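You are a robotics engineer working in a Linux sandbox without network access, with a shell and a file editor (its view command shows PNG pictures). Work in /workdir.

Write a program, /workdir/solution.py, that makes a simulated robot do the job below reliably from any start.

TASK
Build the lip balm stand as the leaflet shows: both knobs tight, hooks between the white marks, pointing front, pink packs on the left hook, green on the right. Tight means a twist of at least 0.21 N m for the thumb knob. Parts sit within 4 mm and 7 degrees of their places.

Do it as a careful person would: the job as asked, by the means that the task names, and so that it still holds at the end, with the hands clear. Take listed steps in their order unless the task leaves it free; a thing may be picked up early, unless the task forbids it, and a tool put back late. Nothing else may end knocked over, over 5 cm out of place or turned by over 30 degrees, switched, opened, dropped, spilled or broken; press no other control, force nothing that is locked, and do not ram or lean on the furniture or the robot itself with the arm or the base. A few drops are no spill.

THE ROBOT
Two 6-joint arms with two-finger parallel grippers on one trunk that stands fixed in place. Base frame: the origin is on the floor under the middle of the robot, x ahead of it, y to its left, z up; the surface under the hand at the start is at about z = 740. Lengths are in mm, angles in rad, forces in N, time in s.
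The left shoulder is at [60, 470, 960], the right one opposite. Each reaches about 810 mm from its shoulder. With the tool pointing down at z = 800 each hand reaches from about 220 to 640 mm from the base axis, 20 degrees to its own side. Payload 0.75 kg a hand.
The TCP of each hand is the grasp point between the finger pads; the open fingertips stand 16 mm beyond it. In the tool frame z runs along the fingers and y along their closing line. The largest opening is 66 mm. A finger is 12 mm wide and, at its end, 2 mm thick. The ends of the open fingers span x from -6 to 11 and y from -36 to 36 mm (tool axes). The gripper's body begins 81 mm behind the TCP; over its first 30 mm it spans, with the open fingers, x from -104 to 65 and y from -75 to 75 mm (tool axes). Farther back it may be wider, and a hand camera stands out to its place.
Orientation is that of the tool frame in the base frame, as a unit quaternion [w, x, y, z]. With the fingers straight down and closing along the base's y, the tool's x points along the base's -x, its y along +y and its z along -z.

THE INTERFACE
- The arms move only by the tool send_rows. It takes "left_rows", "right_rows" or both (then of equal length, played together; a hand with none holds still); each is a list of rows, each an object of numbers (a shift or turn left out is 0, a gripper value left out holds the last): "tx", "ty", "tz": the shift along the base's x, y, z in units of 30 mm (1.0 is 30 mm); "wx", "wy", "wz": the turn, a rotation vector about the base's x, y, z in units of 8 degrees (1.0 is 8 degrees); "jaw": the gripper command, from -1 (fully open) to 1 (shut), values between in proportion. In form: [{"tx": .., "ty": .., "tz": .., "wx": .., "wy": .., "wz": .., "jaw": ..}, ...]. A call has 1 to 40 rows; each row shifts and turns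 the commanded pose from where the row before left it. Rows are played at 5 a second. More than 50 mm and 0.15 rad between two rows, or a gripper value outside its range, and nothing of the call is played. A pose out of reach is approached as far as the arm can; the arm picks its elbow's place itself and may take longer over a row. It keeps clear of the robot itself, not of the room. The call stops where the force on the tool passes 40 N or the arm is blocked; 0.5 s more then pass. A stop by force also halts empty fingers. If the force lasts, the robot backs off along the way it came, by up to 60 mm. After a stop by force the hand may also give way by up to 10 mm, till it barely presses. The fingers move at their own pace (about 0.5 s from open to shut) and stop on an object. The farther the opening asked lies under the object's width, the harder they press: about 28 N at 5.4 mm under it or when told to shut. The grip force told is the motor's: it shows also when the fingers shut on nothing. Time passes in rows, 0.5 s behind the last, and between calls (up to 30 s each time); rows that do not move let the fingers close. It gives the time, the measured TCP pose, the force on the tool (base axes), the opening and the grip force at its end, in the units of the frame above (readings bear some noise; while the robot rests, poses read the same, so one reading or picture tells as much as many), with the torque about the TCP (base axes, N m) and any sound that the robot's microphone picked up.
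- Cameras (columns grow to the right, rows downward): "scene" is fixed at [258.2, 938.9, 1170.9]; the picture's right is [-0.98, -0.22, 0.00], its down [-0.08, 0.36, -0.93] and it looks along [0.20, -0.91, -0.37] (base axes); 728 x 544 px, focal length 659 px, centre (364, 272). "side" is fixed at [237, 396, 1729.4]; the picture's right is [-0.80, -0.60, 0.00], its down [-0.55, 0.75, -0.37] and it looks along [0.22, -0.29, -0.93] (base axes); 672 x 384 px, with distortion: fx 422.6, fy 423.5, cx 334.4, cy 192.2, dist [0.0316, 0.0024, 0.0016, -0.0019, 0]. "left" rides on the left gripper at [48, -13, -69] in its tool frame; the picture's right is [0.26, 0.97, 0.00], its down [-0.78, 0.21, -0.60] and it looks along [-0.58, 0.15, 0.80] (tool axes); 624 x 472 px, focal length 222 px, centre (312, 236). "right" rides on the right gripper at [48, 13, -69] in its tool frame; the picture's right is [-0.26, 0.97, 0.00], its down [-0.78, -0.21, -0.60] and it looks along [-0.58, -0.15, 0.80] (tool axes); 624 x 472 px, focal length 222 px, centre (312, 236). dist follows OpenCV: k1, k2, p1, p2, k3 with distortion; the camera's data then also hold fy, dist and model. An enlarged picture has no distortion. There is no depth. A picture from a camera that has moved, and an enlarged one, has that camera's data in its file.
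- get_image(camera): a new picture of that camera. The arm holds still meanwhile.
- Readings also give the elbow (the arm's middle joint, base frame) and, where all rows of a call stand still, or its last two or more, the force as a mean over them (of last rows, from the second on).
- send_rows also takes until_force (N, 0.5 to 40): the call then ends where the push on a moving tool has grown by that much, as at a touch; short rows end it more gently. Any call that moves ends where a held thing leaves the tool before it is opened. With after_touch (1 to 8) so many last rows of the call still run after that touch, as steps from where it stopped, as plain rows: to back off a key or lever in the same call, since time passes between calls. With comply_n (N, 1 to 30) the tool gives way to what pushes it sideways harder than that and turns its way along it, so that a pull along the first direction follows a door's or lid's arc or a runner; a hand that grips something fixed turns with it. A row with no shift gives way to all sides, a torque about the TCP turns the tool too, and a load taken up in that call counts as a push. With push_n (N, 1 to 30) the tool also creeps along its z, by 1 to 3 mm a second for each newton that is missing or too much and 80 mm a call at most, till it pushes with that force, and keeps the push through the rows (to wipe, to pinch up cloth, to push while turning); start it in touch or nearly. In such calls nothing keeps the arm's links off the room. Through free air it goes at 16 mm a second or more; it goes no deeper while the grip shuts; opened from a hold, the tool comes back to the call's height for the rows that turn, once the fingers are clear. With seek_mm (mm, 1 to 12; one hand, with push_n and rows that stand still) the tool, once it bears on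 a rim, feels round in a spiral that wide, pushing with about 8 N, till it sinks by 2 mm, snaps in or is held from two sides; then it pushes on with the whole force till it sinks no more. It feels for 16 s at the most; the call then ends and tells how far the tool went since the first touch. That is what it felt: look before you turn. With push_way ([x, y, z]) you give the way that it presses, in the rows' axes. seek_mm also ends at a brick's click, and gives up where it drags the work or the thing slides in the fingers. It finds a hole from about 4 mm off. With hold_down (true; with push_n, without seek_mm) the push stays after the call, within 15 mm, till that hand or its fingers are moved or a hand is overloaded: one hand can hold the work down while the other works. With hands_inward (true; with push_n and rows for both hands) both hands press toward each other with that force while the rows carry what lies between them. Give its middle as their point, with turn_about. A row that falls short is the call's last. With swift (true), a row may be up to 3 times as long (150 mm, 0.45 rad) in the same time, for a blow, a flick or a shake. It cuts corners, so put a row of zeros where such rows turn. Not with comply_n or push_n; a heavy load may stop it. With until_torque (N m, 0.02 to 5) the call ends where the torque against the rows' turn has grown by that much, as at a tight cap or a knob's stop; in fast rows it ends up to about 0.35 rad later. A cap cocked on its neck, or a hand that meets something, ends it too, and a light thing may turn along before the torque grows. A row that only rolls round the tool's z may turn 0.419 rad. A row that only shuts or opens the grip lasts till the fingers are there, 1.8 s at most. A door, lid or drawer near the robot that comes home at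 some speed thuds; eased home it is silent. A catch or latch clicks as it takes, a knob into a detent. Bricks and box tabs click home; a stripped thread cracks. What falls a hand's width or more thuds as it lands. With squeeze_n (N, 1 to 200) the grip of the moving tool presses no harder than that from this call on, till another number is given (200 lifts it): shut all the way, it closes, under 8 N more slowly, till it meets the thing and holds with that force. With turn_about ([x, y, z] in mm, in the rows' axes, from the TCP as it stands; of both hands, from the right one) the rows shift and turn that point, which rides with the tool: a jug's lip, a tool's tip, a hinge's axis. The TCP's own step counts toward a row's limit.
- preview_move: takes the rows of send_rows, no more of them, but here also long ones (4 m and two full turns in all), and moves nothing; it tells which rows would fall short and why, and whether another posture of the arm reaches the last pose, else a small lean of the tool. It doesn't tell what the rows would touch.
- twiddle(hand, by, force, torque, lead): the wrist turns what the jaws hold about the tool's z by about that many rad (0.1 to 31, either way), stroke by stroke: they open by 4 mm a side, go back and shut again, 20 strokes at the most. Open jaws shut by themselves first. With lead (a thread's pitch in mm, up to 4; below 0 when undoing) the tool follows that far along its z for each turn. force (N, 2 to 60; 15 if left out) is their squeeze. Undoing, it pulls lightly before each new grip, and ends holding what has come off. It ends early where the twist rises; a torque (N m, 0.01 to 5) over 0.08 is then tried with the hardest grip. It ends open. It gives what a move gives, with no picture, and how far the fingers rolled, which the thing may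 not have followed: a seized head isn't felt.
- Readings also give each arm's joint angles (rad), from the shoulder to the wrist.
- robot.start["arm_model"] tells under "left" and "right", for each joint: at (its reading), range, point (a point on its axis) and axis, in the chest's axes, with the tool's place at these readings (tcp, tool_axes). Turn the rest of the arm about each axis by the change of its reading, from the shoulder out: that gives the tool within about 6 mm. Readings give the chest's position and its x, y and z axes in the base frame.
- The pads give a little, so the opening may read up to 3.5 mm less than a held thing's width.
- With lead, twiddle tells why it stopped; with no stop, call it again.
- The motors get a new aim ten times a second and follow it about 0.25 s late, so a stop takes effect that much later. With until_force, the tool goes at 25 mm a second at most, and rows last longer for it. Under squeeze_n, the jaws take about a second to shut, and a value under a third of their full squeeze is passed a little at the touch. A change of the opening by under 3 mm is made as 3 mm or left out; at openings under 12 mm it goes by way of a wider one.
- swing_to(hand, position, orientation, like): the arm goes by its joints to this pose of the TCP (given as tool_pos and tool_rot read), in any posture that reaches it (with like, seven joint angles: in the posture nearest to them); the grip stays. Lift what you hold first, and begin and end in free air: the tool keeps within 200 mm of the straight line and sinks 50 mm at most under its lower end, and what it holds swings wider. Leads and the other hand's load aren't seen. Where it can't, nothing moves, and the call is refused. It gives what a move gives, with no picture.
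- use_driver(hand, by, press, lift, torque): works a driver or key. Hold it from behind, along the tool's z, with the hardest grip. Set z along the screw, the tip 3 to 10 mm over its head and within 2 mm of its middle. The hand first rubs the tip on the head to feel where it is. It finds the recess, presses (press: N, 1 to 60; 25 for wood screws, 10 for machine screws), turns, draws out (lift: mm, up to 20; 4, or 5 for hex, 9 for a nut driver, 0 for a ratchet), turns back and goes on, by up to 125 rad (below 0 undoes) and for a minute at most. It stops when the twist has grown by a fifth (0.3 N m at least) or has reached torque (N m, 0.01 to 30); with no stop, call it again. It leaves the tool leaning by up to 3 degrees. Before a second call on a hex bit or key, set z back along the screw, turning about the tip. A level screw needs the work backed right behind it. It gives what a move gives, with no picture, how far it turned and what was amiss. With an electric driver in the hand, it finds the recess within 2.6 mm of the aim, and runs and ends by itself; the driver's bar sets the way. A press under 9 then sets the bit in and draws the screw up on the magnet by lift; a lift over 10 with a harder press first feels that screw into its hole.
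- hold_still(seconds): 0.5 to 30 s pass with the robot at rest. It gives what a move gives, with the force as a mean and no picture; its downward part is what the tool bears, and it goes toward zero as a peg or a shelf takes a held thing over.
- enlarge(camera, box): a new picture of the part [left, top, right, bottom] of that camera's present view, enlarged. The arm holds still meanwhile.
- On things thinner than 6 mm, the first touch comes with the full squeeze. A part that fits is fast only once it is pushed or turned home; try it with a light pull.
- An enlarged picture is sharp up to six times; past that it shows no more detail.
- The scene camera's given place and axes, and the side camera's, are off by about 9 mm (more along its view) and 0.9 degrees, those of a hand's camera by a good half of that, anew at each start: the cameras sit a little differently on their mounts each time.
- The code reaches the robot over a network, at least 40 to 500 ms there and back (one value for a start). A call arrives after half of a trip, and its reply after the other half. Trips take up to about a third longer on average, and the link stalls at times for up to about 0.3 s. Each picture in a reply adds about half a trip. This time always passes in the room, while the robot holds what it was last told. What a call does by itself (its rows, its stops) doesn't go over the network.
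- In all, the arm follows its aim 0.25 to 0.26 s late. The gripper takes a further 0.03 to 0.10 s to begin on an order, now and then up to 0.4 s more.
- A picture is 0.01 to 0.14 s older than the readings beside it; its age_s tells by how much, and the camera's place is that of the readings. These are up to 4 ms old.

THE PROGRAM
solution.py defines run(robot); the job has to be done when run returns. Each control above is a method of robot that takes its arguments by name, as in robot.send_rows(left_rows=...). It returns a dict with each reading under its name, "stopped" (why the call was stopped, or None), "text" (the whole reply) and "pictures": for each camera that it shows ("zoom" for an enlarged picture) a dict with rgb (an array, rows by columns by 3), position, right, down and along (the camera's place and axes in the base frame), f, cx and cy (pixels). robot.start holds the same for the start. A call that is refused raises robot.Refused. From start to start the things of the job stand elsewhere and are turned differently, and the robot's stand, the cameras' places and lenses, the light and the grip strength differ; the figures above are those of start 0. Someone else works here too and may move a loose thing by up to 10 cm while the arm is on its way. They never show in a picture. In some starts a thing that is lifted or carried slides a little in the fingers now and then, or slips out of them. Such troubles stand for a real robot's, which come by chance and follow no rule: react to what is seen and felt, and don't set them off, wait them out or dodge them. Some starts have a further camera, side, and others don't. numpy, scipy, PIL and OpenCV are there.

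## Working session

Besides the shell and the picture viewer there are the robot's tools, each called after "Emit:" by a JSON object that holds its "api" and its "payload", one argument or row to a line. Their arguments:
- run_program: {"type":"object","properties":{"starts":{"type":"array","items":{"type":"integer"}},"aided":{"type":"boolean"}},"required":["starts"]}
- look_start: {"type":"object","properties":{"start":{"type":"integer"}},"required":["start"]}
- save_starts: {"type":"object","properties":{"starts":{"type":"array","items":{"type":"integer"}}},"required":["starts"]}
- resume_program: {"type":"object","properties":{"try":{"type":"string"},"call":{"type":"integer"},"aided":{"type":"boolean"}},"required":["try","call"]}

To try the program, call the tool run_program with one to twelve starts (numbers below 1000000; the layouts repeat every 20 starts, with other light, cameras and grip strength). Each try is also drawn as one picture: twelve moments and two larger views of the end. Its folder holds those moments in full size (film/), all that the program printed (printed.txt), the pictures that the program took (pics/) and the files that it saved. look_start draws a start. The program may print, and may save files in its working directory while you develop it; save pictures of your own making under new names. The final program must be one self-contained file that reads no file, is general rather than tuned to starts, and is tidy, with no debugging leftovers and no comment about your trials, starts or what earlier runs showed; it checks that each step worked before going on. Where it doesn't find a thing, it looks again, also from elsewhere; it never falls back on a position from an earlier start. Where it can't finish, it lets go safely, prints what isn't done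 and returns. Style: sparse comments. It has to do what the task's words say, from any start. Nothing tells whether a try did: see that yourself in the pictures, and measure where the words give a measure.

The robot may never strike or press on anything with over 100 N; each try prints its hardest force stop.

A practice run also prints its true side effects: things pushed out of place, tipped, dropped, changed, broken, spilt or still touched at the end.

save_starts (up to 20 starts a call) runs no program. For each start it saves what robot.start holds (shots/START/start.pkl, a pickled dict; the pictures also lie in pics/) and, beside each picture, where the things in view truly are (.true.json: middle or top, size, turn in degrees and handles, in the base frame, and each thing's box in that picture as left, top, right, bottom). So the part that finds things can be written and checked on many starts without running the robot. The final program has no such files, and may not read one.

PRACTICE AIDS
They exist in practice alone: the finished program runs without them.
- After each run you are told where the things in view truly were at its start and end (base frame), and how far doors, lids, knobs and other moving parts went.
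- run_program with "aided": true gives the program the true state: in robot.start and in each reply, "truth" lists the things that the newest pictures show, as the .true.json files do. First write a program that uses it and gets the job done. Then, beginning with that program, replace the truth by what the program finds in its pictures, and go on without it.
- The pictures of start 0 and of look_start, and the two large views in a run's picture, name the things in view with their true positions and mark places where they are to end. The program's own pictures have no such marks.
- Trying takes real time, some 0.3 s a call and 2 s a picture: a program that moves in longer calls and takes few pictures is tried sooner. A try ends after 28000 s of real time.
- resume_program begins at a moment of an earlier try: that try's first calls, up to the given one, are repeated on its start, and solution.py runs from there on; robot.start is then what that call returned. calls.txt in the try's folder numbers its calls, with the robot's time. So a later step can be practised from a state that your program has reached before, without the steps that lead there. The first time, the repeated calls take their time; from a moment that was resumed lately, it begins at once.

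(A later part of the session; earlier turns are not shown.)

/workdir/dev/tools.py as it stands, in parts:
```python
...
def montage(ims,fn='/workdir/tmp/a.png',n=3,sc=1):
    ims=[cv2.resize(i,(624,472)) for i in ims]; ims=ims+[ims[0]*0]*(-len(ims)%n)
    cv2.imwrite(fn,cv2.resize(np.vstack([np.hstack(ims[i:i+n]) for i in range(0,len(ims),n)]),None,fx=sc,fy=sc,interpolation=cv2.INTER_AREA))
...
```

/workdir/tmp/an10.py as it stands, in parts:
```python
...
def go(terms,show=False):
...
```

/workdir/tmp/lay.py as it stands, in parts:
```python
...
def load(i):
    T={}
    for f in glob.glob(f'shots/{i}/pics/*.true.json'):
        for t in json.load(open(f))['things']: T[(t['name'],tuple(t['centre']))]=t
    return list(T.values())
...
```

```bash
cd /workdir; cat src/d_vision.py
```

```text
from c_parts import *

# ---------------------------------------------------------------- what is believed

class Belief:
    """The state of the Kalman filter."""

    def __init__(self):
        self.x, self.P = np.zeros(0), np.zeros((0, 0))

    def grow(self, count):
        n = len(self.x)
        self.x, self.P = np.pad(self.x, (0, count)), np.pad(self.P, (0, count))
        return slice(n, n + count)

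    def reset(self, part, covariance):
        self.x[part] = self.P[part] = self.P[:, part] = 0
        self.P[part, part] = covariance


class Body:
    """A thing or a camera whose pose is known, up to a nudge, in its parent's frame."""

    def __init__(self, belief, kind=None):
        self.belief, self.kind, self.shape = belief, kind, SHAPES.get(kind)
        self.part, self.parent, self.local = belief.grow(6), None, None

    def place(self, parent, local, sigmas, pivot=(0, 0, 0)):
        """Sets the pose anew; sigmas are in the parent's axes, about the body's point pivot."""
        A = lever(-local[:3, :3] @ pivot)
        self.parent, self.local = parent, local
        self.belief.reset(self.part, A @ np.diag(np.square(sigmas)) @ A.T)

    def loosen(self, sigmas, pivot=(0, 0, 0)):
        A = lever(-self.local[:3, :3] @ pivot)
        self.belief.P[self.part, self.part] += A @ np.diag(np.square(sigmas)) @ A.T

    def state(self, x):
        """The pose and its derivative by the state."""
        above, J = self.parent.state(x) if self.parent else (np.eye(4), np.zeros((6, len(x))))
        M = above @ nudge(self.local, x[self.part])
        J = lever(M[:3, 3] - above[:3, 3]) @ J
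        J[:, self.part] += np.kron(np.eye(2), above[:3, :3])
        return M, J

    @property
    def seat(self):
        return nudge(self.local, self.belief.x[self.part])

    @property
    def pose(self):
        return self.parent.pose @ self.seat if self.parent else self.seat


# ---------------------------------------------------------------- matching outlines in pictures

TONES = {"dark": unit([1, 1, 1]), "red": unit([-2, 1, 1]), "pink": unit([-1, 1.3, -0.3]),
         "green": unit([1.3, -1, -0.3]), "wood": unit([-1, 0, 1])}


class Picture:
    def __init__(self, data, camera):
        self.rgb, self.f, self.camera = data["rgb"], data["f"], camera
        self.centre = np.array([data["cx"], data["cy"]]) - 0.5
        self.size = np.array(self.rgb.shape[1::-1])
        self.log = np.log(cv2.GaussianBlur(self.rgb.astype(np.float32), (0, 0), 0.7) + 14)
        grey = self.log.mean(2)
        self.grain = float(np.median(np.abs(grey[:, 2:] - grey[:, :-2]))) + 1e-3
        self.maps = {}

    def pixel(self, points):
        return points[..., :2] / np.maximum(points[..., 2:], 1e-3) * self.f + self.centre

    def inside(self, points, border=3):
        x = self.pixel(points)
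        return (points[..., 2] > 15) & (x > border).all(-1) & (x < self.size - 1 - border).all(-1)

    def edge_maps(self, tone, reach):
        if (tone, reach) not in self.maps:
            shrink = 1 if reach < 4 else 2 if reach < 12 else 3
            image = cv2.resize(self.log, None, fx=1 / shrink, fy=1 / shrink, interpolation=cv2.INTER_AREA)
            self.maps[tone, reach] = edge_maps(image, tone, round(reach / shrink), 2 * self.grain / shrink), shrink
        return self.maps[tone, reach]

    def crossings(self, marks, reach, tone):
        """Places and strengths of the edges that cross each mark's normal within reach pixels."""
        steps, normal = np.arange(-reach - 1, reach + 2), marks.normal
        line = marks.pixel[:, None] + steps[:, None] * normal[:, None]
        total = 0
        for side in (-2.4, -1.2, 0, 1.2, 2.4):
            at = (line + side * normal[:, None, ::-1] * [-1, 1]).astype(np.float32)
            total = total + cv2.remap(self.log, at, None, cv2.INTER_LINEAR, borderMode=cv2.BORDER_REPLICATE)
        slope = (total[:, 2:] - total[:, :-2]) / 5
        size = norm(slope)
        if tone:
            signed, known = slope @ TONES[tone] * marks.polarity[:, None], marks.polarity[:, None] != 0
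            if tone == "dark":
                size = np.where(known & (signed <= 0), 0, size)
            else:
                size = np.where(known, np.maximum(signed, 0) * 1.5, size * 0.6)
        a, b, c = size[:, :-2], size[:, 1:-1], size[:, 2:]
        peak = (b > a) & (b >= c) & (b > 1.6 * self.grain + 0.008)
        place = steps[2:-2] + np.clip(0.5 * (a - c) / np.minimum(a - 2 * b + c, -1e-6), -0.5, 0.5)
        # The logarithm draws an edge toward its dark side.
        place = place + (0.5 * (slope ** 3).sum(2) / ((slope ** 2).sum(2) + 1e-6))[:, 1:-1]
        return place, peak * b / (b + 0.06 + 3 * self.grain)


def edge_maps(image, tone, reach, noise):
    """For 16 directions: how clear an edge that faces that way lies within reach pixels."""
    image = cv2.GaussianBlur(image, (0, 0), 0.6)
    gx, gy = cv2.Sobel(image, -1, 1, 0, scale=0.25), cv2.Sobel(image, -1, 0, 1, scale=0.25)
    if tone:
        mix = (TONES[tone] * (1 if tone == "dark" else 2)).astype(np.float32)
        gx, gy = gx @ mix, gy @ mix
    else:
        best = np.argmax(gx * gx + gy * gy, 2)[..., None]
        gx, gy = (np.take_along_axis(g, best, 2)[..., 0] * 1.6 for g in (gx, gy))
    size = np.hypot(gx, gy) + 1e-9
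    clear = np.maximum(size - noise, 0)
    clear /= clear + (0.2 if tone == "dark" else 0.08)
    r, maps = max(1, reach), []
    disc = cv2.getStructuringElement(cv2.MORPH_ELLIPSE, (2 * r + 1, 2 * r + 1))
    for a in np.arange(16 if tone else 8, dtype=np.float32) * np.pi / 8:
        match = (gx * np.cos(a) + gy * np.sin(a)) / size
        near = clear * np.clip(((match if tone else np.abs(match)) - 0.88) / 0.08, 0, 1)
        near = cv2.blur(cv2.dilate(near, disc), (r | 1, r | 1))
        maps.append(near - 0.6 * cv2.blur(near, (8 * r + 9, 8 * r + 9)))
    return np.array(maps if tone else maps + maps)


class Marks:
    """Evenly spread points on the edges of a body that a picture shows, for a state x + basis @ z."""

    def __init__(self, picture, body, solids, x, basis, most=300):
        (C, Jc), (M, Jm) = picture.camera.state(x), body.state(x)
        shape, view = body.shape, inverse(C) @ M
        eye = inverse(view)[:3, 3]
        a, b, out, visible, polarity = shape.lines(eye)
        shown = np.flatnonzero(visible)
        counts = np.maximum(2, (norm(b - a)[shown] / 0.5).astype(int))
        edge, count = np.repeat(shown, counts), np.repeat(counts, counts)
        share = (np.arange(len(edge)) - np.repeat(np.cumsum(counts) - counts, counts) + 0.5) / count
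        points = a[edge] + (b - a)[edge] * share[:, None]
        seen = apply(view, points)
        run = picture.pixel(apply(view, points + (b - a)[edge] / count[:, None])) - picture.pixel(seen)
        length = np.cumsum(np.r_[0, norm(run) * picture.inside(seen)])
        self.step = max(5, length[-1] / most)
        k = np.flatnonzero(np.diff(np.floor(length / self.step + 0.5)))
        k = k[~hidden(points[k], eye, shape.solids, -0.05)]
        k = k[~hidden(apply(M, points[k]), C[:3, 3], solids, 0.3)]
        self.picture, self.body, self.edge, self.share = picture, body, edge[k], share[k]
        self.points, self.pixel = points[k], picture.pixel(seen[k])
        self.normal = unit(run[k, ::-1] * [-1, 1])
        outward = picture.pixel(apply(view, self.points + 0.2 * out[self.edge])) - self.pixel
        self.normal *= np.where((outward * self.normal).sum(1) >= 0, 1, -1)[:, None]
        self.polarity, self.weight = polarity[self.edge], shape.edges[self.edge, 14]
        J = (Jm - lever(M[:3, 3] - C[:3, 3]) @ Jc) @ basis
        arms = self.points @ M[:3, :3].T
        motion = C[:3, :3].T @ (J[:3] + np.cross(J[3:].T, arms[:, None]).transpose(0, 2, 1))
        self.scale = picture.f / seen[k, 2]
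        self.flow = (motion[:, :2] - (seen[k, :2] / seen[k, 2:])[..., None] * motion[:, 2:]) * self.scale[:, None, None]
        self.across = np.einsum("ni,nik->nk", self.normal, self.flow)
        self.sigma = np.hypot(0.35, 0.12 * self.scale)
        group = shape.edges[self.edge, 16].astype(int)
        fellows = np.bincount(group)[group]
        self.credit = self.weight * np.minimum(1, (2.5 + fellows * self.step / 200) / fellows)


class Match:
    """Fits bodies' outlines to pictures. pairs holds (picture, body); cover(body, x) gives what may hide it."""

    def __init__(self, belief, pairs, cover):
        self.belief, self.pairs, self.cover, rows = belief, pairs, cover, []
        for picture, body in pairs:
            (C, Jc), (M, Jm) = picture.camera.state(belief.x), body.state(belief.x)
            rows.append((Jm - lever(M[:3, 3] - C[:3, 3]) @ Jc) * np.repeat([1, 100], 3)[:, None])
        J = np.concatenate(rows)
        spread, ways = np.linalg.eigh(J @ belief.P @ J.T)
        self.basis = belief.P @ J.T @ ways[:, spread > 1e-6] / np.sqrt(spread[spread > 1e-6])
        self.z, self.quality, self.count, self.marks = np.zeros(self.basis.shape[1]), 0.0, 0, []

    def sample(self, z):
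        x = self.belief.x + self.basis @ z
        marks = [Marks(picture, body, self.cover(body, x), x, self.basis) for picture, body in self.pairs]
        return [m for m in marks if len(m.edge)]

    def search(self, marks, keep, reach):
        """Tries a grid along the ways in which the outline is free to move most."""
        across = np.concatenate([m.across for m in marks])
        spread, ways = np.linalg.eigh(across.T @ across / len(across))
        sigmas, ways = np.sqrt(np.maximum(spread[::-1], 1e-12)), ways[:, ::-1][:, :5]
        if sigmas[0] * reach < 4:
            return [self.z], max(2.0, sigmas[0] * reach)
        for radius in (2, 3, 4, 6, 8, 11, 15, 20, 28, 40, 56, 80):
            counts = (reach * sigmas[:5] / (0.9 * radius) + 0.35).astype(int)
            if np.prod(2.0 * counts + 1) <= 30000:
                break
        grid = np.stack(np.meshgrid(*[np.arange(-c, c + 1) for c in counts]), -1).reshape(-1, len(counts))
        grid = grid * 0.9 * radius / sigmas[:5]
        grid = grid[norm(grid) <= reach * 1.07].astype(np.float32)
        score, total = 0, 0
        for m in marks:
            k = np.arange(0, len(m.edge), max(1, len(across) // 110))
            maps, shrink = m.picture.edge_maps(m.body.shape.tone, radius)
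            at = (m.pixel[k, :, None] + 0.5).astype(np.float32) + (m.flow[k] @ ways).astype(np.float32) @ grid.T
            u, v = (np.clip(at[:, i] / shrink, 0, maps.shape[2 - i] - 1).astype(np.int32) for i in (0, 1))
            way = np.round(np.arctan2(*m.normal[k].T[::-1]) * 8 / np.pi).astype(int) + 8 * (m.polarity[k] < 0)
            value, free = maps[way[:, None] % 16, v, u], m.polarity[k] == 0
            if m.body.shape.tone:
                value[free] = 0.5 * np.maximum(value[free], maps[(way[free, None] + 8) % 16, v[free], u[free]])
            score, total = score + m.weight[k] @ value, total + m.weight[k].sum()
        score, found = score / total - 0.004 * norm(grid) ** 2, []
        while len(found) < keep and score.max() > -5:
            found.append(grid[score.argmax()])
            score[norm((grid - found[-1]) * sigmas[:5]) < 2 * radius] = -9
        return [ways @ g for g in found], 1.3 * radius + norm(sigmas[5:])

    def settle(self, z, radius, rounds):
        """Draws the outline to the nearest clear edges, from radius pixels down to a fraction of one."""
        for left in range(rounds, 0, -1):
            marks = self.sample(z)
            if sum(len(m.edge) for m in marks) < 8:
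                return None
            found = [m.picture.crossings(m, int(2 * radius + 4), m.body.shape.tone) for m in marks]
            places, strengths = (np.concatenate(f) for f in zip(*found))
            across, sigma, credit, weight = (np.concatenate([getattr(m, name) for m in marks])
                                             for name in ("across", "sigma", "credit", "weight"))
            step, rows = np.zeros_like(z), np.arange(len(places))
            for width in np.geomspace(max(radius, 0.6), max(0.5, radius / 4) if left > 1 else 0.4, 7):
                off = (places - (across @ step)[:, None]) / np.hypot(1.3 * sigma, width)[:, None]
                likely = strengths * np.exp(-0.5 * off * off)
                pick = likely.argmax(1)
                likely, place, strength = likely[rows, pick], places[rows, pick], strengths[rows, pick]
                w = credit * likely / (likely + 0.12) * np.minimum(1, 0.25 + strength) / (sigma ** 2 + 0.09 * width ** 2)
                information = (across.T * w) @ across + np.eye(len(z))
                step = np.linalg.solve(information, across.T @ (w * place) - z)
            z, radius = z + step, max(1.0, radius / 3)
        miss = place - across @ step
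        hits = np.exp(-0.5 * miss ** 2 / (1.7 * sigma ** 2 + 0.25)) * np.minimum(1, 2.5 * strength)
        cuts = np.cumsum([len(m.edge) for m in marks])[:-1]
        for m, *found in zip(marks, *(np.split(v, cuts) for v in (hits, miss, w))):
            m.hits, m.miss, m.trust = found
            m.pixel = m.pixel + m.flow @ step
        return dict(z=z, information=information, quality=float(hits @ weight / weight.sum()), marks=marks, count=len(hits))

    def run(self, keep=4, reach=3.2):
        marks = self.sample(self.z)
        self.count = expected = sum(len(m.edge) for m in marks)
        if expected < 8 or not len(self.z):
            return self
        starts, radius = self.search(marks, keep, reach)
        tries = [t for t in (self.settle(z, radius, 2 if radius < 5 else 3) for z in starts) if t]
        if tries:
            best = max(tries, key=lambda t: t["quality"] * min(1, t["count"] / expected / 0.7) ** 0.5 - 0.003 * t["z"] @ t["z"])
            vars(self).update(self.settle(best["z"], 1.5, 1) or best)
        return self

    def accept(self):
        shrink = np.linalg.inv(self.information) - np.eye(len(self.z))
        self.belief.x += self.basis @ self.z
        self.belief.P += self.basis @ shrink @ self.basis.T
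```

```bash
cd /workdir; cat src/e_arm.py; cat dev/tools.py; cat solution.py
```

```text
import heapq
from d_vision import *

# ---------------------------------------------------------------- the arms

# Balls (x, y, z, radius) that fill a finger, with y from its tip's inner edge, and the rest of the hand.
FINGER_BALLS = np.array([[x, (16 - z) * 0.055 + r, z, r] for z, r, xs in [
    (14.5, 1.4, (-5, 0, 5)), (10.5, 2.1, (-6, 0, 5.5)), (5, 3, (-7, 0, 6)), (-3, 4.4, (-8, 0, 7)), (-13, 6, (-10, 0, 8)),
    (-25, 8, (-13, 0, 10)), (-38, 10, (-15, 0, 18)), (-52, 12, (-16, 2, 20)), (-68, 13, (-10, 11))] for x in xs])
HAND_BALLS = np.array(
    [[x, y, -90, 14] for x in (-10, 10) for y in np.linspace(-63, 63, 7)]
    + [[x, y, z, 6] for x in (-17, 17) for y in (-71, 71) for z in (-83, -97)]
    + [[x, y, -97, 12] for x in (-22, 23) for y in (-30, 0, 30)]
    + [[57, 0, -83, 14], [36, 0, -88, 9], [-6, 0, -120, 30], [-48, 0, -125, 16]]
    + [[x, y, z, 23] for x, z in ((-94, -115), (-74, -124)) for y in (-6, 6)]
    + [[0, 0, -160, 36], [0, 0, -200, 38]], float)
LIMB_RADIUS = 33.0
BAND = np.array([2.5, 18, 7.5, 2.5, 5, 3.5]) / 1000


def hand_shape(side):
    s = Shape()
    s.box([-34, -77, -103], [36, 77, -77], weight=0)
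    s.box([20, side * 14 - 14, -98], [73, side * 14 + 14, -76], weight=0)
    s.box([-115, -24, -142], [-30, 24, -95], weight=0)
    s.box([-35, -28, -230], [28, 28, -100], weight=0)
    return s.finish()


class Arm:
    """One arm. Its true joint angles are the readings plus errors that the belief holds."""

    def __init__(self, robot, belief, hand):
        self.robot, self.belief, self.hand = robot, belief, hand
        self.chain = Chain(robot.start, hand)
        self.side = -1 if hand == "left" else 1
        self.shape = hand_shape(self.side)
        self.part = belief.grow(6)
        belief.reset(self.part, np.eye(6) * .03 ** 2)
        self.load, self.sense, self.bias = None, np.zeros(6), np.zeros(6)
        self.read(robot.start)
        self.aim = self.chain.pose(self.reading)

    def read(self, reply):
        self.reading = np.array(reply[self.hand + "_joint angles"])[Chain.JOINTS]
        self.width = reply[self.hand + "_width"]

    def errors(self, Q):
        """How the error terms add to the joint angles in these postures."""
        return np.broadcast_to(np.eye(6), np.shape(Q)[:-1] + (6, 6))

    def state(self, x):
        A = self.errors(self.reading)
        M, by_joint = self.chain.jacobian(self.reading + A @ x[self.part])
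        J = np.zeros((6, len(x)))
        J[:, self.part] = by_joint @ A
        return M, J

    @property
    def q(self):
        return self.reading + self.errors(self.reading) @ self.belief.x[self.part]

    @property
    def pose(self):
        return self.chain.pose(self.q)

    def readings_for(self, Q):
        wanted = Q
        for _ in range(3):
            wanted = Q - self.errors(wanted) @ self.belief.x[self.part]
        return wanted

    def hand_balls(self, width):
        fingers = [FINGER_BALLS * [1, s, 1, 1] + [0, s * width / 2, 0, 0] for s in (-1, 1)]
        body = HAND_BALLS.copy()
        body[body[:, 0] > 30, 1] = 14 * self.side
        return np.concatenate(fingers + [body])

    def limbs(self, Q):
        """Shoulder, elbow and wrist."""
        links = self.chain.links(Q, 3)
        elbow, wrist = apply(links[1], self.chain.elbow), apply(links[2], self.chain.wrist)
        return self.chain.shoulder + 0 * elbow, elbow, wrist

    def balls(self, Q, width):
        """Balls that fill the hand and those that fill the forearm and upper arm, in postures Q."""
        shoulder, elbow, wrist = (p[..., None, :] for p in self.limbs(Q))
        t = np.linspace(0.16, 1, 7)[:, None]
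        limb = np.concatenate([wrist + t * (elbow - wrist), elbow + t * (shoulder - elbow)], -2)
        limb = np.concatenate([limb, np.full(limb.shape[:-1] + (1,), LIMB_RADIUS)], -1)
        return moved_balls(self.chain.pose(Q), self.hand_balls(width)), limb

    def solids(self, x):
        """What of this arm may hide things from a camera."""
        q = self.reading + self.errors(self.reading) @ x[self.part]
        M, joints = self.chain.pose(q), self.limbs(q)
        out = carried(self.shape.solids, M)
        for s, name in ((-1, "fingera"), (1, "fingerb")):
            out += carried(SHAPES[name].solids, M @ shift(0, s * self.width / 2, 0))
        for a, b in zip(joints, joints[1:]):
            sides = np.r_[np.eye(3), -np.eye(3)]
            out += carried([np.c_[sides, [-32, -32, -norm(b - a) - 25, -32, -32, -25]]], facing(b - a, np.cross(Z, b - a), a))
        return out

    def sag(self, q):
        """How far the command has to lie beyond the joints for them to bear the arm's weight."""
        return np.zeros(6)

    def send(self, aims, width=None, **options):
        rows = []
        for aim in aims:
            for step in between(self.aim, aim, 49, 0.148):
                d = gap(self.aim, step) / np.repeat([30, 8 * DEG], 3)
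                rows.append(dict(zip(("tx", "ty", "tz", "wx", "wy", "wz"), map(float, d))))
                self.aim = step
        if width is not None:
            rows = [dict(row, jaw=float(1 - np.clip(width, 0, 66) / 33)) for row in rows]
        for k in range(0, len(rows), 40):
            reply = self.robot.send_rows(**{self.hand + "_rows": rows[k:k + 40]}, **options)
            self.read(reply)
            if reply["stopped"]:
                self.aim, self.sense = self.chain.pose(self.reading), np.zeros(6)
                break
        return reply

    def drive(self, path, width=None, **options):
        """Goes through these true postures, leading each joint by its friction."""
        aims, last = [], self.reading
        for q in self.readings_for(np.array(path)):
            moving = np.abs(q - last) > 0.0015
            self.sense, last = np.where(moving, np.sign(q - last), self.sense), np.where(moving, q, last)
            aims.append(self.chain.pose(q + self.sag(q) + self.bias + BAND * self.sense))
        return self.send(aims, width, **options)

    def spaced(self, corners, step=40.0):
        """Postures along straight joint moves through corners, about step mm of the hand's way apart."""
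        out = [corners[0]]
        for a, b in zip(corners, corners[1:]):
            M = self.chain.pose(np.linspace(a, b, 9))
            way = max(max(norm(d[:3]), 300 * norm(d[3:])) for d in map(gap, M, M[1:]))
            out += list(np.linspace(a, b, int(8 * way / step) + 2)[1:])
        return np.array(out)


def moved_balls(M, balls):
    centres = apply(M, balls[:, :3])
    return np.concatenate([centres, np.broadcast_to(balls[:, 3:], centres.shape[:-1] + (1,))], -1)


def ball_gap(a, b):
    """The least distance between two sets of balls, for each set in a."""
    pa, pb = a[..., :3].astype(np.float32), np.swapaxes(b[..., :3], -1, -2).astype(np.float32)
    square = (pa * pa).sum(-1)[..., None] + (pb * pb).sum(-2)[..., None, :] - 2 * pa @ pb
    return ((np.sqrt(np.maximum(square, 0)) - b[..., None, :, 3].astype(np.float32)).min(-1) - a[..., 3]).min(-1)


def block_gap(balls, blocks):
    """The least distance from the table and the blocks, for each set of balls; 60 stands for more."""
    flat = balls.reshape(-1, 4).astype(np.float32)
    least = np.minimum(flat[:, 2] - TABLE, 60 + flat[:, 3])
    points, low, high = np.ascontiguousarray(flat[:, :3].T), flat[:, :3].min(0) - 100, flat[:, :3].max(0) + 100
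    for pose, half in blocks:
        extent = np.abs(pose[:3, :3]) @ half
        if (pose[:3, 3] + extent > low).all() and (pose[:3, 3] - extent < high).all():
            back = inverse(pose)[:3].astype(np.float32)
            d = np.abs(back[:, :3] @ points + back[:, 3:]) - half[:, None].astype(np.float32)
            inside = np.minimum(d.max(0), 0)
            np.maximum(d, 0, out=d)
            least = np.minimum(least, np.sqrt((d * d).sum(0)) + inside)
    return (least - flat[:, 3]).reshape(balls.shape[:-1]).min(-1)


def route(arm, start, goal, clearance, margin=22.0):
    """A way in joint space that keeps the margin, or as much of it as its ends have; None if there is none."""
    ends, rng = np.array([start, goal]), np.random.default_rng(0)
    have, poses = clearance(ends) - 1.5, arm.chain.pose(ends)
    probes = np.array([[0, 0, 0], [0, 120, -90], [-120, 0, -90.0]])

    def free(Q):
        away = norm(apply(arm.chain.pose(Q), probes)[:, None] - apply(poses, probes)).max(-1)
        return clearance(Q) >= np.minimum(margin, (have + 0.15 * np.maximum(away - 10, 0)).min(1))

    if free(arm.spaced(ends, 14)).all():
        return ends
    near = [shift(0, 0, up) @ M @ shift(0, 0, -back) for M in poses for up in (0, 40, 100, 180) for back in (0, 40, 100)]
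    mixed = start + rng.uniform(-0.1, 1.1, (260, 6)) * (goal - start) + rng.normal(0, 0.25, (260, 6)) - [0, 0.15, 0, 0, 0, 0]
    nodes = np.r_[arm.chain.solve(np.array(near)), mixed]
    nodes = nodes[arm.chain.slack(nodes) > 0]
    nodes = np.r_[ends, nodes[free(nodes)]] if len(nodes) else ends
    cost = norm((nodes[:, None] - nodes) * [500, 500, 350, 170, 200, 150])
    queue, before, checks = [(0.0, 0.0, 0, 0)], {}, 0
    while queue and 1 not in before and checks < 900:
        _, spent, node, parent = heapq.heappop(queue)
        if node in before:
            continue
        checks += 1
        if node == parent or free(arm.spaced(nodes[[parent, node]], 14)).all():
            before[node] = parent
            for other in set(range(len(nodes))) - set(before):
                total = spent + cost[node, other] + 30
                heapq.heappush(queue, (total + 1.5 * cost[other, 1] - 1e4 * (other == 1), total, other, node))
    if 1 not in before:
        return None
    chain = [1]
    while chain[-1]:
        chain.append(before[chain[-1]])
    return nodes[chain[::-1]]
"""dev helpers: truth, recording, drawing"""
import sys,pickle,os,time; sys.path.insert(0,'/workdir/src')
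from e_arm import *
np.set_printoptions(precision=2,suppress=True,linewidth=200)
def campose(p): return frame(rotation(turn_of(np.c_[p['right'],p['down'],p['along']])),p['position'])
def truthpose(t):
    n=t['name'];c=np.array(t['centre']);R=rotation(Z*t.get('yaw',0)*DEG)
    if n=='stand foot': return 'foot',frame(R,[c[0],c[1],740])
    if n=='cross bar': return 'bar',frame(R,[c[0],c[1],c[2]-10])
    if n=='thumb knob': return 'knob',frame(R,[c[0],c[1],740 if c[2]<755 else c[2]-10.5])
    if n=='parts block': return 'block',frame(R,[c[0],c[1],740])
    if n=='pump rack': return 'rack',frame(np.eye(3),[c[0],c[1],740])
    if n=='square post':
        if t['tilt']>45: R=R@rotation(-X*np.pi/2)
        return 'post',frame(R,c-R@[0,0,112])
    if n=='display hook': return 'hook',frame(R,c+R@[0,44,9])
    if n=='lip balm pack': return 'pack',frame(R,c-R@[0,0,57.5])
    return None,None
def things(truth):
    o=[truthpose(t) for t in truth]; o=[(n,M) for n,M in o if n]; names=[n for n,M in o]
    if 'block' not in names and names.count('pack')==4:
        P=[M for n,M in o if n=='pack']; c=np.mean([M[:3,3] for M in P],0)+P[0][:3,:3]@[0,90,0]; o.append(('block',frame(P[0][:3,:3],[c[0],c[1],740])))
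    if 'rack' not in names:
        pu=[t['centre'] for t in truth if t['name']=='lotion pump']
        if pu: o.append(('rack',shift(min(p[0] for p in pu)+75,pu[0][1]+6,740)))
    blk=[M for n,M in o if n=='block']; out=[]
    for n,M in o:
        if n=='pack':
            if not blk: continue
            c=apply(inverse(blk[0]),M[:3,3]); n='pink' if (c[0]<0)==(c[1]<-90) else 'green'
        out.append((n,M))
    return out
def draw(marks,ims=None):
    ims={} if ims is None else ims
    for m in marks:
        im=ims.setdefault(id(m.picture),m.picture.rgb[...,::-1].copy())
        for x,h in zip(m.pixel,getattr(m,'hits',np.zeros(len(m.pixel)))): cv2.circle(im,tuple(np.round(x*8).astype(int)),8,(0,255,0) if h>.5 else (0,200,255) if h>.2 else (0,0,255),-1,cv2.LINE_AA,3)
    return list(ims.values())
def montage(ims,fn='/workdir/tmp/a.png',n=3,sc=1):
    ims=[cv2.resize(i,(624,472)) for i in ims]; ims=ims+[ims[0]*0]*(-len(ims)%n)
    cv2.imwrite(fn,cv2.resize(np.vstack([np.hstack(ims[i:i+n]) for i in range(0,len(ims),n)]),None,fx=sc,fy=sc,interpolation=cv2.INTER_AREA))
class Recorder:
    """logs every call's text to talk.txt"""
    def __init__(s,robot):
        s._r=robot; s.start=robot.start; s.Refused=robot.Refused; s.n=0; s._f=open('talk.txt','w'); s.truth=robot.start.get('truth'); s.last=None
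    def __getattr__(s,name):
        fn=getattr(s._r,name)
        def call(**k):
            s.n+=1; s._f.write(f"## {s.n} {name} { {a:(len(v) if a.endswith('_rows') else v) for a,v in k.items()} }\n")
            try: r=fn(**k)
            except s.Refused as e: s._f.write(f'REFUSED {e}\n'); s._f.flush(); raise
            if name not in('enlarge','get_image'): s._f.write(r['text']+'\n'); s.last=r
            s._f.flush(); s.truth=r.get('truth') or s.truth
            return r
        return call
import sys; sys.path.insert(0,'/workdir/dev')
from tools import *
def run(robot):
    robot=Recorder(robot)
    B=Belief(); arms=[Arm(robot,B,h) for h in HANDS]; objs=things(robot.start['truth']); rng=np.random.default_rng(int(abs(objs[0][1][0,3])))
    blocks=[(M@p,h) for n,M in objs for p,h in SHAPES[n].blocks]
    rack=[M for n,M in objs if n=='rack'][0][:3,3]
    lx=rack[0]+167
    blocks+=[(shift(lx,rack[1]+100,740)@spin(Y*30*DEG)@shift(100,0,150),np.array([100,550,170.])),(shift(rack[0],rack[1]+280,740),np.array([300,220,220.])),(shift(0,0,740),np.array([170,800,90.])),(shift(450,-650,740),np.array([300,250,80.]))]
    foot=[M for n,M in objs if n=='foot'][0]; blk=[M for n,M in objs if n=='block'][0]
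    mounts={a.hand:inverse(a.pose)@campose(robot.start['pictures'][a.hand]) for a in arms}
    def clear(a):
        o=arms[1-arms.index(a)]; ob=np.concatenate(o.balls(o.q,66))
        def f(Q):
            h,l=a.balls(Q,66); al=np.concatenate([h,l[:,:-2]],1)
            return np.minimum(np.minimum(block_gap(al,blocks),ball_gap(al,ob)-30),ball_gap(h[:,:-2],l[:,1:])+20)
        return f
    log=[]
    def go(a,q):
        t=time.time(); r=route(a,a.q,q,clear(a),45)
        if r is None: print('no route'); return False
        rep=a.drive(a.spaced(r)[1:])
        if rep['stopped']: print('STOP',rep['stopped']); return False
        return True
    park={a.hand:a.chain.solve(facing(-Z,Y,[280,-a.side*330,1130])) for a in arms}
    for a in arms: go(a,park[a.hand])
    robot.preview_move(left_rows=[{'tx':0.}])
    for a in arms[:1]:
        n=0
        while n<18:
            tgt=foot if (a.hand=='left' or n%2) else blk
            c=tgt[:3,3]+[0,0,15]; az=rng.uniform(0,6.3); el=rng.uniform(.35,1.5); d=rng.uniform(190,400)
            e=c+d*np.array([np.cos(az)*np.cos(el),np.sin(az)*np.cos(el),np.sin(el)])
            C=facing(c-e,rng.normal(size=3),e)@spin(-X*.42); q=a.chain.solve(C@inverse(mounts[a.hand]))
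            if a.chain.slack(q)<.03 or clear(a)(q[None])[0]<45: continue
            if not go(a,q): continue
            rep=robot.hold_still(seconds=.5); a.read(rep); n+=1
            Cm=a.pose@mounts[a.hand]; pts=apply(inverse(Cm)@tgt,SHAPES['foot' if tgt is foot else 'block'].corners); uv=pts[:,:2]/pts[:,2:]*222+[312,236]
            lo,hi=np.clip(uv.min(0)-22,0,[624,472]),np.clip(uv.max(0)+22,0,[624,472]); s=min(1,max((hi-lo)/[624,472])); hw=np.array([312,236])*s; m=np.clip((lo+hi)/2,hw,[624,472]-hw)
            r=robot.enlarge(camera=a.hand,box=[int(v) for v in np.r_[m-hw,m+hw]]); p=r['pictures']['zoom']
            robot.preview_move(left_rows=[{'tx':0.}]); robot._f.write(f'AIM {a.aim[:3,3]} {turn_of(a.aim[:3,:3])} lead {(a.chain.solve(a.aim)-a.reading)*1000}\n')
            log.append(dict(hand=a.hand,q=a.reading,goal=q,cmd=a.chain.solve(a.aim),sense=a.sense.copy(),pic=p,truth=r.get('truth'),qs=[b.reading for b in arms],F=rep[a.hand+'_mean force']))
        go(a,park[a.hand])
    pickle.dump((robot.start,log),open('log.pkl','wb'))
```

```bash
cd /workdir; cat tmp/an10.py; cat tmp/lay.py; cat dev/bundle.py; cat tmp/an6.py | head -40
```

```text
import sys; sys.path.insert(0,'/workdir/dev'); sys.path.insert(0,'/workdir/tmp')
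from tools import *
from an6 import lever_terms
from scipy.optimize import least_squares
R=pickle.load(open('tmp/cams.pkl','rb')); np.set_printoptions(precision=1)
def go(terms,show=False):
  tot=[]
  for i in (3,0,11):
    st=pickle.load(open(f'runs/013_start{i}/log.pkl','rb'))[0] if (i,) not in ST else ST[(i,)]; ST[(i,)]=st
    for h in HANDS:
        c=Chain(st,h); L=[r for r in R if r['run']==i and r['hand']==h and r['quality']>.6]
        if len(L)<20: continue
        Xm=inverse(c.pose(np.array(st[h+'_joint angles'])[Chain.JOINTS]))@campose(st['pictures'][h])
        Q=np.array([l['q'] for l in L]); S=np.array([l['sense'] for l in L]); tau=np.array([lever_terms(c,q) for q in Q])@[.55,.55,.85,.08]*9.81
        F={'off':np.ones_like(Q),'tau':tau,'sgn':np.tanh(tau/[1,.3,.3,.03,.03,.01]),'dir':S,'lin':Q-Q.mean(0),'sin':np.sin(Q),'cos':np.cos(Q)}
        js=[t for t in terms if t in F]
        def res(p):
            d=sum(F[t]*p[12+6*k:18+6*k] for k,t in enumerate(js))/1000; M=c.pose(Q+d)@nudge(Xm,p[:6]*[1,1,1,.001,.001,.001])
            if 'base' in terms: M=shift(c.shoulder)@nudge(np.eye(4),p[6:12]*[1,1,1,.001,.001,.001])@shift(-c.shoulder)@M
            return np.r_[np.array([gap(a,l['C']) for a,l in zip(M,L)]).ravel()*np.tile([1,1,1,300,300,300],len(L)),p/40]
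        r=least_squares(res,np.zeros(12+6*len(js)),loss='soft_l1',f_scale=2); e=r.fun[:6*len(L)].reshape(-1,6)*[1,1,1,3.33,3.33,3.33]; tot.append(np.median(np.abs(e),0)*1.48)
        if show: print(i,h[0],len(L),tot[-1],'mount',r.x[:6],'base',r.x[6:12],'\n    ',*[f'{t} {r.x[12+6*k:18+6*k]}' for k,t in enumerate(js)])
  print(terms,np.mean(tot,0))
ST={}
if __name__=='__main__':
    for t in (['off'],['off','base'],['off','tau'],['off','sgn'],['off','dir'],['off','lin'],['off','sin','cos'],['off','tau','sgn'],['off','tau','sgn','dir'],['off','tau','sgn','lin'],['off','tau','sgn','base']): go(t)
    go(['off','tau','sgn'],True)
import sys,pickle,json,glob; sys.path.insert(0,'dev')
import numpy as np,cv2
def load(i):
    T={}
    for f in glob.glob(f'shots/{i}/pics/*.true.json'):
        for t in json.load(open(f))['things']: T[(t['name'],tuple(t['centre']))]=t
    return list(T.values())
if __name__=='__main__':
    ims=[];s=.36
    for i in range(20):
        im=np.full((260,400,3),255,np.uint8); P=lambda x,y:(int((600-y)*s),int((760-x)*s))
        for sy in(470,-470):
            cv2.circle(im,P(60,sy),int(545*s),(200,200,200),1); cv2.circle(im,P(60,sy),int(700*s),(230,230,230),1)
        for t in load(i):
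            n=t['name'];c=t['centre'];z=t['size'];a=np.radians(t['yaw']);R=np.array([[np.cos(a),-np.sin(a)],[np.sin(a),np.cos(a)]])
            if n=='square post': z=[16,224]
            col={'stand foot':(0,0,0),'thumb knob':(0,0,255),'square post':(255,0,0),'cross bar':(0,120,0),'parts block':(0,120,200)}.get(n,(150,150,150))
            q=np.array([[-1,-1],[1,-1],[1,1],[-1,1]])*np.array(z[:2])/2@R.T+c[:2]
            cv2.polylines(im,[np.array([P(*p) for p in q])],True,col,1)
            if n=='stand foot':
                for x in(-98.5,98.5): cv2.circle(im,P(*(R@[x,37]+c[:2])),4,(0,0,0),-1)
                cv2.putText(im,f"{i}: {c[0]:.0f},{c[1]:.0f} {t['yaw']:.0f}",(5,250),0,.5,(0,0,0))
        cv2.rectangle(im,(0,0),(399,259),(0,0,0)); ims.append(im)
    cv2.imwrite('tmp/a.png',np.vstack([np.hstack(ims[i:i+4]) for i in range(0,20,4)]))
    st=pickle.load(open('shots/0/start.pkl','rb')); print(st['arm_model']['left'])
"""geometry by bundle adjustment. usage: bundle.py iterations [show indices]"""
from tools import *
import json,c_parts
from multiprocessing import Pool
GF='/workdir/dev/G.json'
if os.path.exists(GF): G.update(json.load(open(GF)))
OWN=dict(foot='ft fr sx sy so si sr',bar='bx bR bhole bt bz0 bz1 m1 m2 mw',post='pl pR pr',knob='kR kz kr kR2',block='kt ry rw rt',hook='hb htop hlow hz hR hl hty htz hpl hlowb hs',pink='ct cr oz ow oh orr',green='ct cr oz ow oh orr',rack='at au aw2 al2')
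NAMES=sorted({k for v in OWN.values() for k in v.split()})
def data():
    D=[]
    st,pics=pickle.load(open('/workdir/runs/008_start18/pics.pkl','rb'))
    for p in pics:
        if D and D[-1]['hand']==p['cam'] and np.abs(p['position']-D[-1]['pics'][0]['position']).max()<1.5: D[-1]['pics'].append(p)
        else: D.append(dict(st=st,hand=p['cam'],pics=[p],objs=things(st['truth']),run=18))
    for i in (3,0,11):
        st,log=pickle.load(open(f'/workdir/runs/013_start{i}/log.pkl','rb')); tr={}
        for t in st['truth']+[t for l in log for t in l['truth'] or []]: tr.setdefault((t['name'],round(t['centre'][0]/9),round(t['centre'][1]/9)),t)
        for l in log:
            if np.abs(l['cmd']-l['q'])[:3].max()<.25: D.append(dict(st=st,hand=l['hand'],pics=[l['pic']],objs=things(list(tr.values())),q=l['q'],sense=l['sense'],run=i))
    return D
def solve(d,objs=None,tight=False):
    B=Belief(); cam=Body(B); C0=campose(d['pics'][0]); cam.place(None,C0,[8,8,8,.045,.045,.045]); a=Arm.__new__(Arm)
    st=d['st']; c=Chain(st,d['hand']); Xm=inverse(c.pose(np.array(st[d['hand']+'_joint angles'])[Chain.JOINTS]))@campose(st['pictures'][d['hand']])
    bodies=[]
    for n,M in objs or d['objs']:
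        b=Body(B,n); b.place(None,M,[.05,.05,.02,1e-4,1e-4,2e-4] if tight and n in('foot','block') else [2,2,1.5,.04,.04,.04] if n in('pink','green') else [3,3,2,.04,.04,.04] if n=='hook' else [.6,.6,.03,1e-4,1e-4,.007]); bodies.append(b)
    def cover(body,x):
        M=cam.state(x)[0]@inverse(Xm); out=[]
        for s,n in((-1,'fingera'),(1,'fingerb')): out+=[p-[0,0,0,2.5] for p in carried(SHAPES[n].solids,M@shift(0,s*33,0))]
        for b in bodies:
            if b is not body: out+=carried(b.shape.solids,b.state(x)[0])
        return out
    P=[Picture(p,cam) for p in d['pics']]
    m=Match(B,[(P[0],b) for b in bodies if b.kind in('foot','block','bar','knob','pink','green')],cover).run()
    if m.quality<.4: return None,None
    x0,P0=B.x.copy(),B.P.copy(); m.accept(); pairs=[]
    for p in P:
        for b in bodies:
            m=Match(B,[(p,b)],cover).run(2)
            if m.quality>.33 and m.count>15: m.accept(); pairs.append((p,b))
    if not pairs: return None,None
    x=B.x.copy(); B.x,B.P=x0,P0; m=Match(B,pairs,cover); z=np.linalg.lstsq(m.basis,x-x0,rcond=None)[0]
    vars(m).update(m.settle(z,2.5,2)); m.accept(); return m,cam
def one(k):
    m,cam=solve(D[k]); n=len(NAMES)
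    if m is None: return np.zeros((n,n)),np.zeros(n),0
    Jg=[]
    for mk in m.marks:
        view=inverse(cam.pose)@mk.body.pose; eye=inverse(view)[:3,3]; J=np.zeros((len(mk.edge),n))
        def at(s):
            a,b=s.lines(eye)[:2]; return (mk.picture.pixel(apply(view,a[mk.edge]+(b-a)[mk.edge]*mk.share[:,None]))*mk.normal).sum(1)
        x0=at(mk.body.shape)
        for name in OWN[mk.body.kind].split(): J[:,NAMES.index(name)]=np.clip((at(VAR[mk.body.kind,name])-x0)/.02,-40,40)
        Jg.append(J)
    Jg=np.concatenate(Jg); Jz,w,r=(np.concatenate([getattr(k,a) for k in m.marks]) for a in('across','trust','miss'))
    Hgz=(Jg.T*w)@Jz
    return (Jg.T*w)@Jg-Hgz@np.linalg.solve(m.information,Hgz.T),Jg.T@(w*r),m.quality
def remake():
    for k in MAKE: SHAPES[k]=MAKE[k](G)
if __name__=='__main__':
    D=data(); remake()
    for it in range(int(sys.argv[1])):
        VAR={(k,n):MAKE[k]({**G,n:G[n]+.02}) for k in OWN for n in OWN[k].split()}
        with Pool(2) as p: R=p.map(one,[k for k in range(len(D)) if k<14 or k%2==it%2])
        H=sum(r[0] for r in R)+np.eye(len(NAMES))*.5; d=np.linalg.solve(H,sum(r[1] for r in R)); sg=np.sqrt(np.diag(np.linalg.inv(H)))
        for n,v in zip(NAMES,d): G[n]=round(G[n]+float(np.clip(1.3*v,-1.5,1.5)),3)
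        for n in('fr','sr','pr','kr'): G[n]=max(G[n],.05)
        remake(); json.dump(G,open(GF,'w')); print(np.mean([r[2] for r in R]))
    if int(sys.argv[1]): print(' '.join(f'{n}={G[n]:.2f}({v:+.2f}±{s:.2f})' for n,v,s in zip(NAMES,d,sg)))
    ims=[]
    for k in map(int,sys.argv[2:]):
        m,cam=solve(D[k]); ims+=draw(m.marks) if m else [D[k]['pics'][0]['rgb'][...,::-1]]
    if ims: montage(ims[:12],n=3)
import sys; sys.path.insert(0,'dev')
from tools import *
def lever_terms(c,q):
    # gravity torque per unit mass (mm) about each joint for masses at upper-arm middle/elbow, wrist, hand centre (on axis), hand offset
    L=np.array(c.links(q)); ax=(L[:,:3,:3]@c.axes[:,:,None])[...,0]; pt=(L[:,:3,:3]@c.points[:,:,None])[...,0]+L[:,:3,3]; M=L[5]@c.home
    P=[apply(L[1],c.elbow),apply(L[2],c.wrist),apply(M,[0,0,-110]),apply(M,[-100,0,-110])]; upto=[2,3,6,6]
    return np.array([[ (np.cross(p-pt[j],-Z)@ax[j])*(j<u) for p,u in zip(P,upto)] for j in range(6)])/1000
if __name__=='__main__':
  for i in (3,0,11):
    st,log=pickle.load(open(f'runs/013_start{i}/log.pkl','rb'))
    for h in HANDS:
        c=Chain(st,h); L=[l for l in log if l['hand']==h]
        D=np.array([l['cmd']-l['q'] for l in L])*1000; S=np.array([l['sense'] for l in L]); Tm=np.array([lever_terms(c,l['q']) for l in L]); out=[]
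        for j in range(6):
            A=np.c_[np.ones(len(L)),S[:,j],Tm[:,j]@[1,1,.9,.1]]; w=np.linalg.lstsq(A,D[:,j],rcond=1e-4)[0]; out.append(f"[{w[0]:5.1f} b{w[1]:5.1f} g{w[2]:6.1f} r{(D[:,j]-A@w).std():4.1f}]")
        print(i,h[0],' '.join(out))
```

View /workdir/start0/pics/000_scene.png

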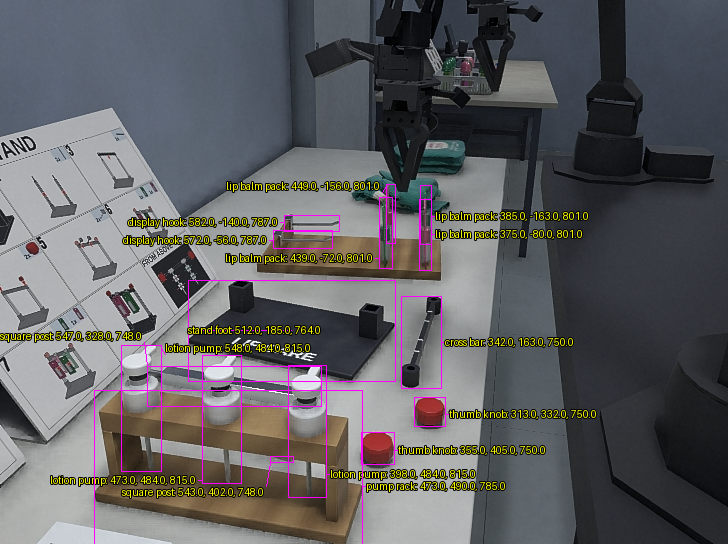

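View /workdir/start0/pics/000_left.png

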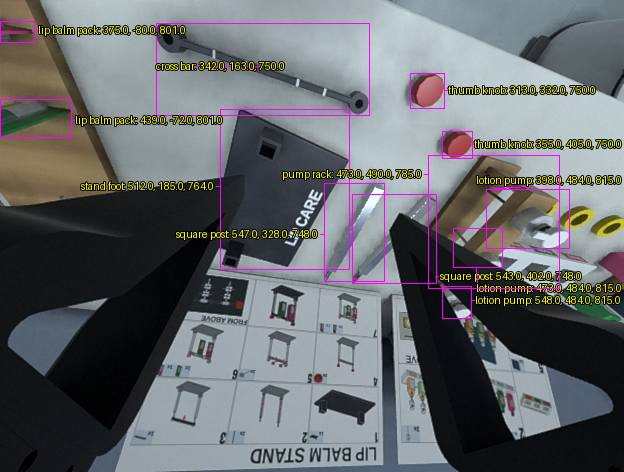

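View /workdir/runs/003_start0/leaf8.png

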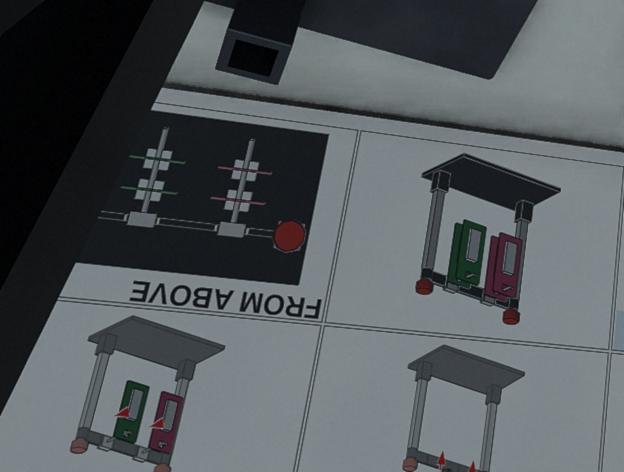

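```bash
cd /workdir; export OMP_NUM_THREADS=1; cat > tmp/t1.py <<'E'
import sys; sys.path.insert(0,'/workdir/dev')
from tools import *
from an10 import go
go(['off','base'],True)
d=pickle.load(open('runs/012_start3/pics.pkl','rb'))
print(type(d),len(d))
st,pics=d if isinstance(d,tuple) else (None,d)
print([(p.get('cam'),p.get('w'),round(p['f'])) for p in pics])
ims=[ (255*(p['rgb'][...,::-1]/255.)**.5).astype(np.uint8) for p in pics]
montage(ims[:12],n=4,sc=.7)
E
python3 tmp/t1.py
```

```text
3 l 36 [0.4 0.7 0.6 2.7 1.6 2.1] mount [-6.7 -0.6  7.9  0.4 -4.3 -2.2] base [ 4.4  0.2 -0.  -0.4 -2.1 -2.9] 
     off [ 3.   0.1  4.  -8.5 10.1  2.5]
3 r 36 [0.8 0.7 0.6 1.9 1.9 1.6] mount [  2.3   0.6  -1.1 -10.5 -10.6  13.7] base [-0.9 -2.3  0.2  2.2 -2.3 -4.1] 
     off [ -4.2   2.1   0.9  30.  -11.1  13.6]
0 r 35 [0.8 0.5 0.5 2.4 2.6 3. ] mount [ 6.  -4.2 -0.5  3.8 -4.4  4.1] base [ 9.9 -1.7 -1.3  0.5 -0.3 -5.5] 
     off [-5.4 -1.6 -0.2 38.1 46.3  3.8]
11 l 36 [0.7 0.5 0.7 1.  1.8 1.7] mount [ -0.1  -3.2  -0.6  -0.3   0.2 -24. ] base [-0.1 -2.6 -1.2  2.6  3.1 -4.4] 
     off [  4.   -5.   -0.4 -29.3  -0.9  24.2]
11 r 33 [0.7 1.  0.6 1.5 1.9 2.8] mount [-3.4 -0.2  1.3 -2.2  6.3 15.8] base [ 5.6 -5.   0.3  4.7  0.  -5.4] 
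     off [-5.4  3.8 -6.7 43.4 27.2 15.8]
['off', 'base'] [0.7 0.7 0.6 1.9 1.9 2.3]
<class 'tuple'> 2
[('left', None, 222), ('left', None, 443), ('left', None, 1106), ('scene', None, 713), ('scene', None, 2136), ('left', None, 222), ('left', None, 443), ('left', None, 1113), ('scene', None, 713), ('scene', None, 2136), ('left', None, 222), ('left', None, 443), ('left', None, 1101), ('scene', None, 713), ('scene', None, 2143), ('left', None, 222), ('left', None, 443), ('left', None, 1106), ('scene', None, 713), ('scene', None, 2136), ('left', None, 222), ('left', None, 443), ('left', None, 1101), ('scene', None, 713), ('scene', None, 2131), ('left', 66.0, 222), ('left', 66.0, 523), ('right', 66.0, 222), ('right', 66.0, 523), ('left', 49.9, 222), ('left', 49.9, 523), ('right', 49.9, 222), ('right', 49.9, 523), ('left', 35.0, 222), ('left', 35.0, 523), ('right', 35.0, 222), ('right', 35.0, 523), ('left', 20.0, 222), ('left', 20.0, 523), ('right', 20.0, 222), ('right', 20.0, 523), ('left', 8.1, 222), ('left', 8.1, 523), ('right', 8.1, 222), ('right', 8.1, 523), ('left', 0.0, 222), ('left', 0.0, 523), ('right', 0.0, 222), ('right', 0.0, 523), ('left', None, 222), ('left', None, 443), ('left', None, 1101), ('scene', None, 713), ('scene', None, 2136)]
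```

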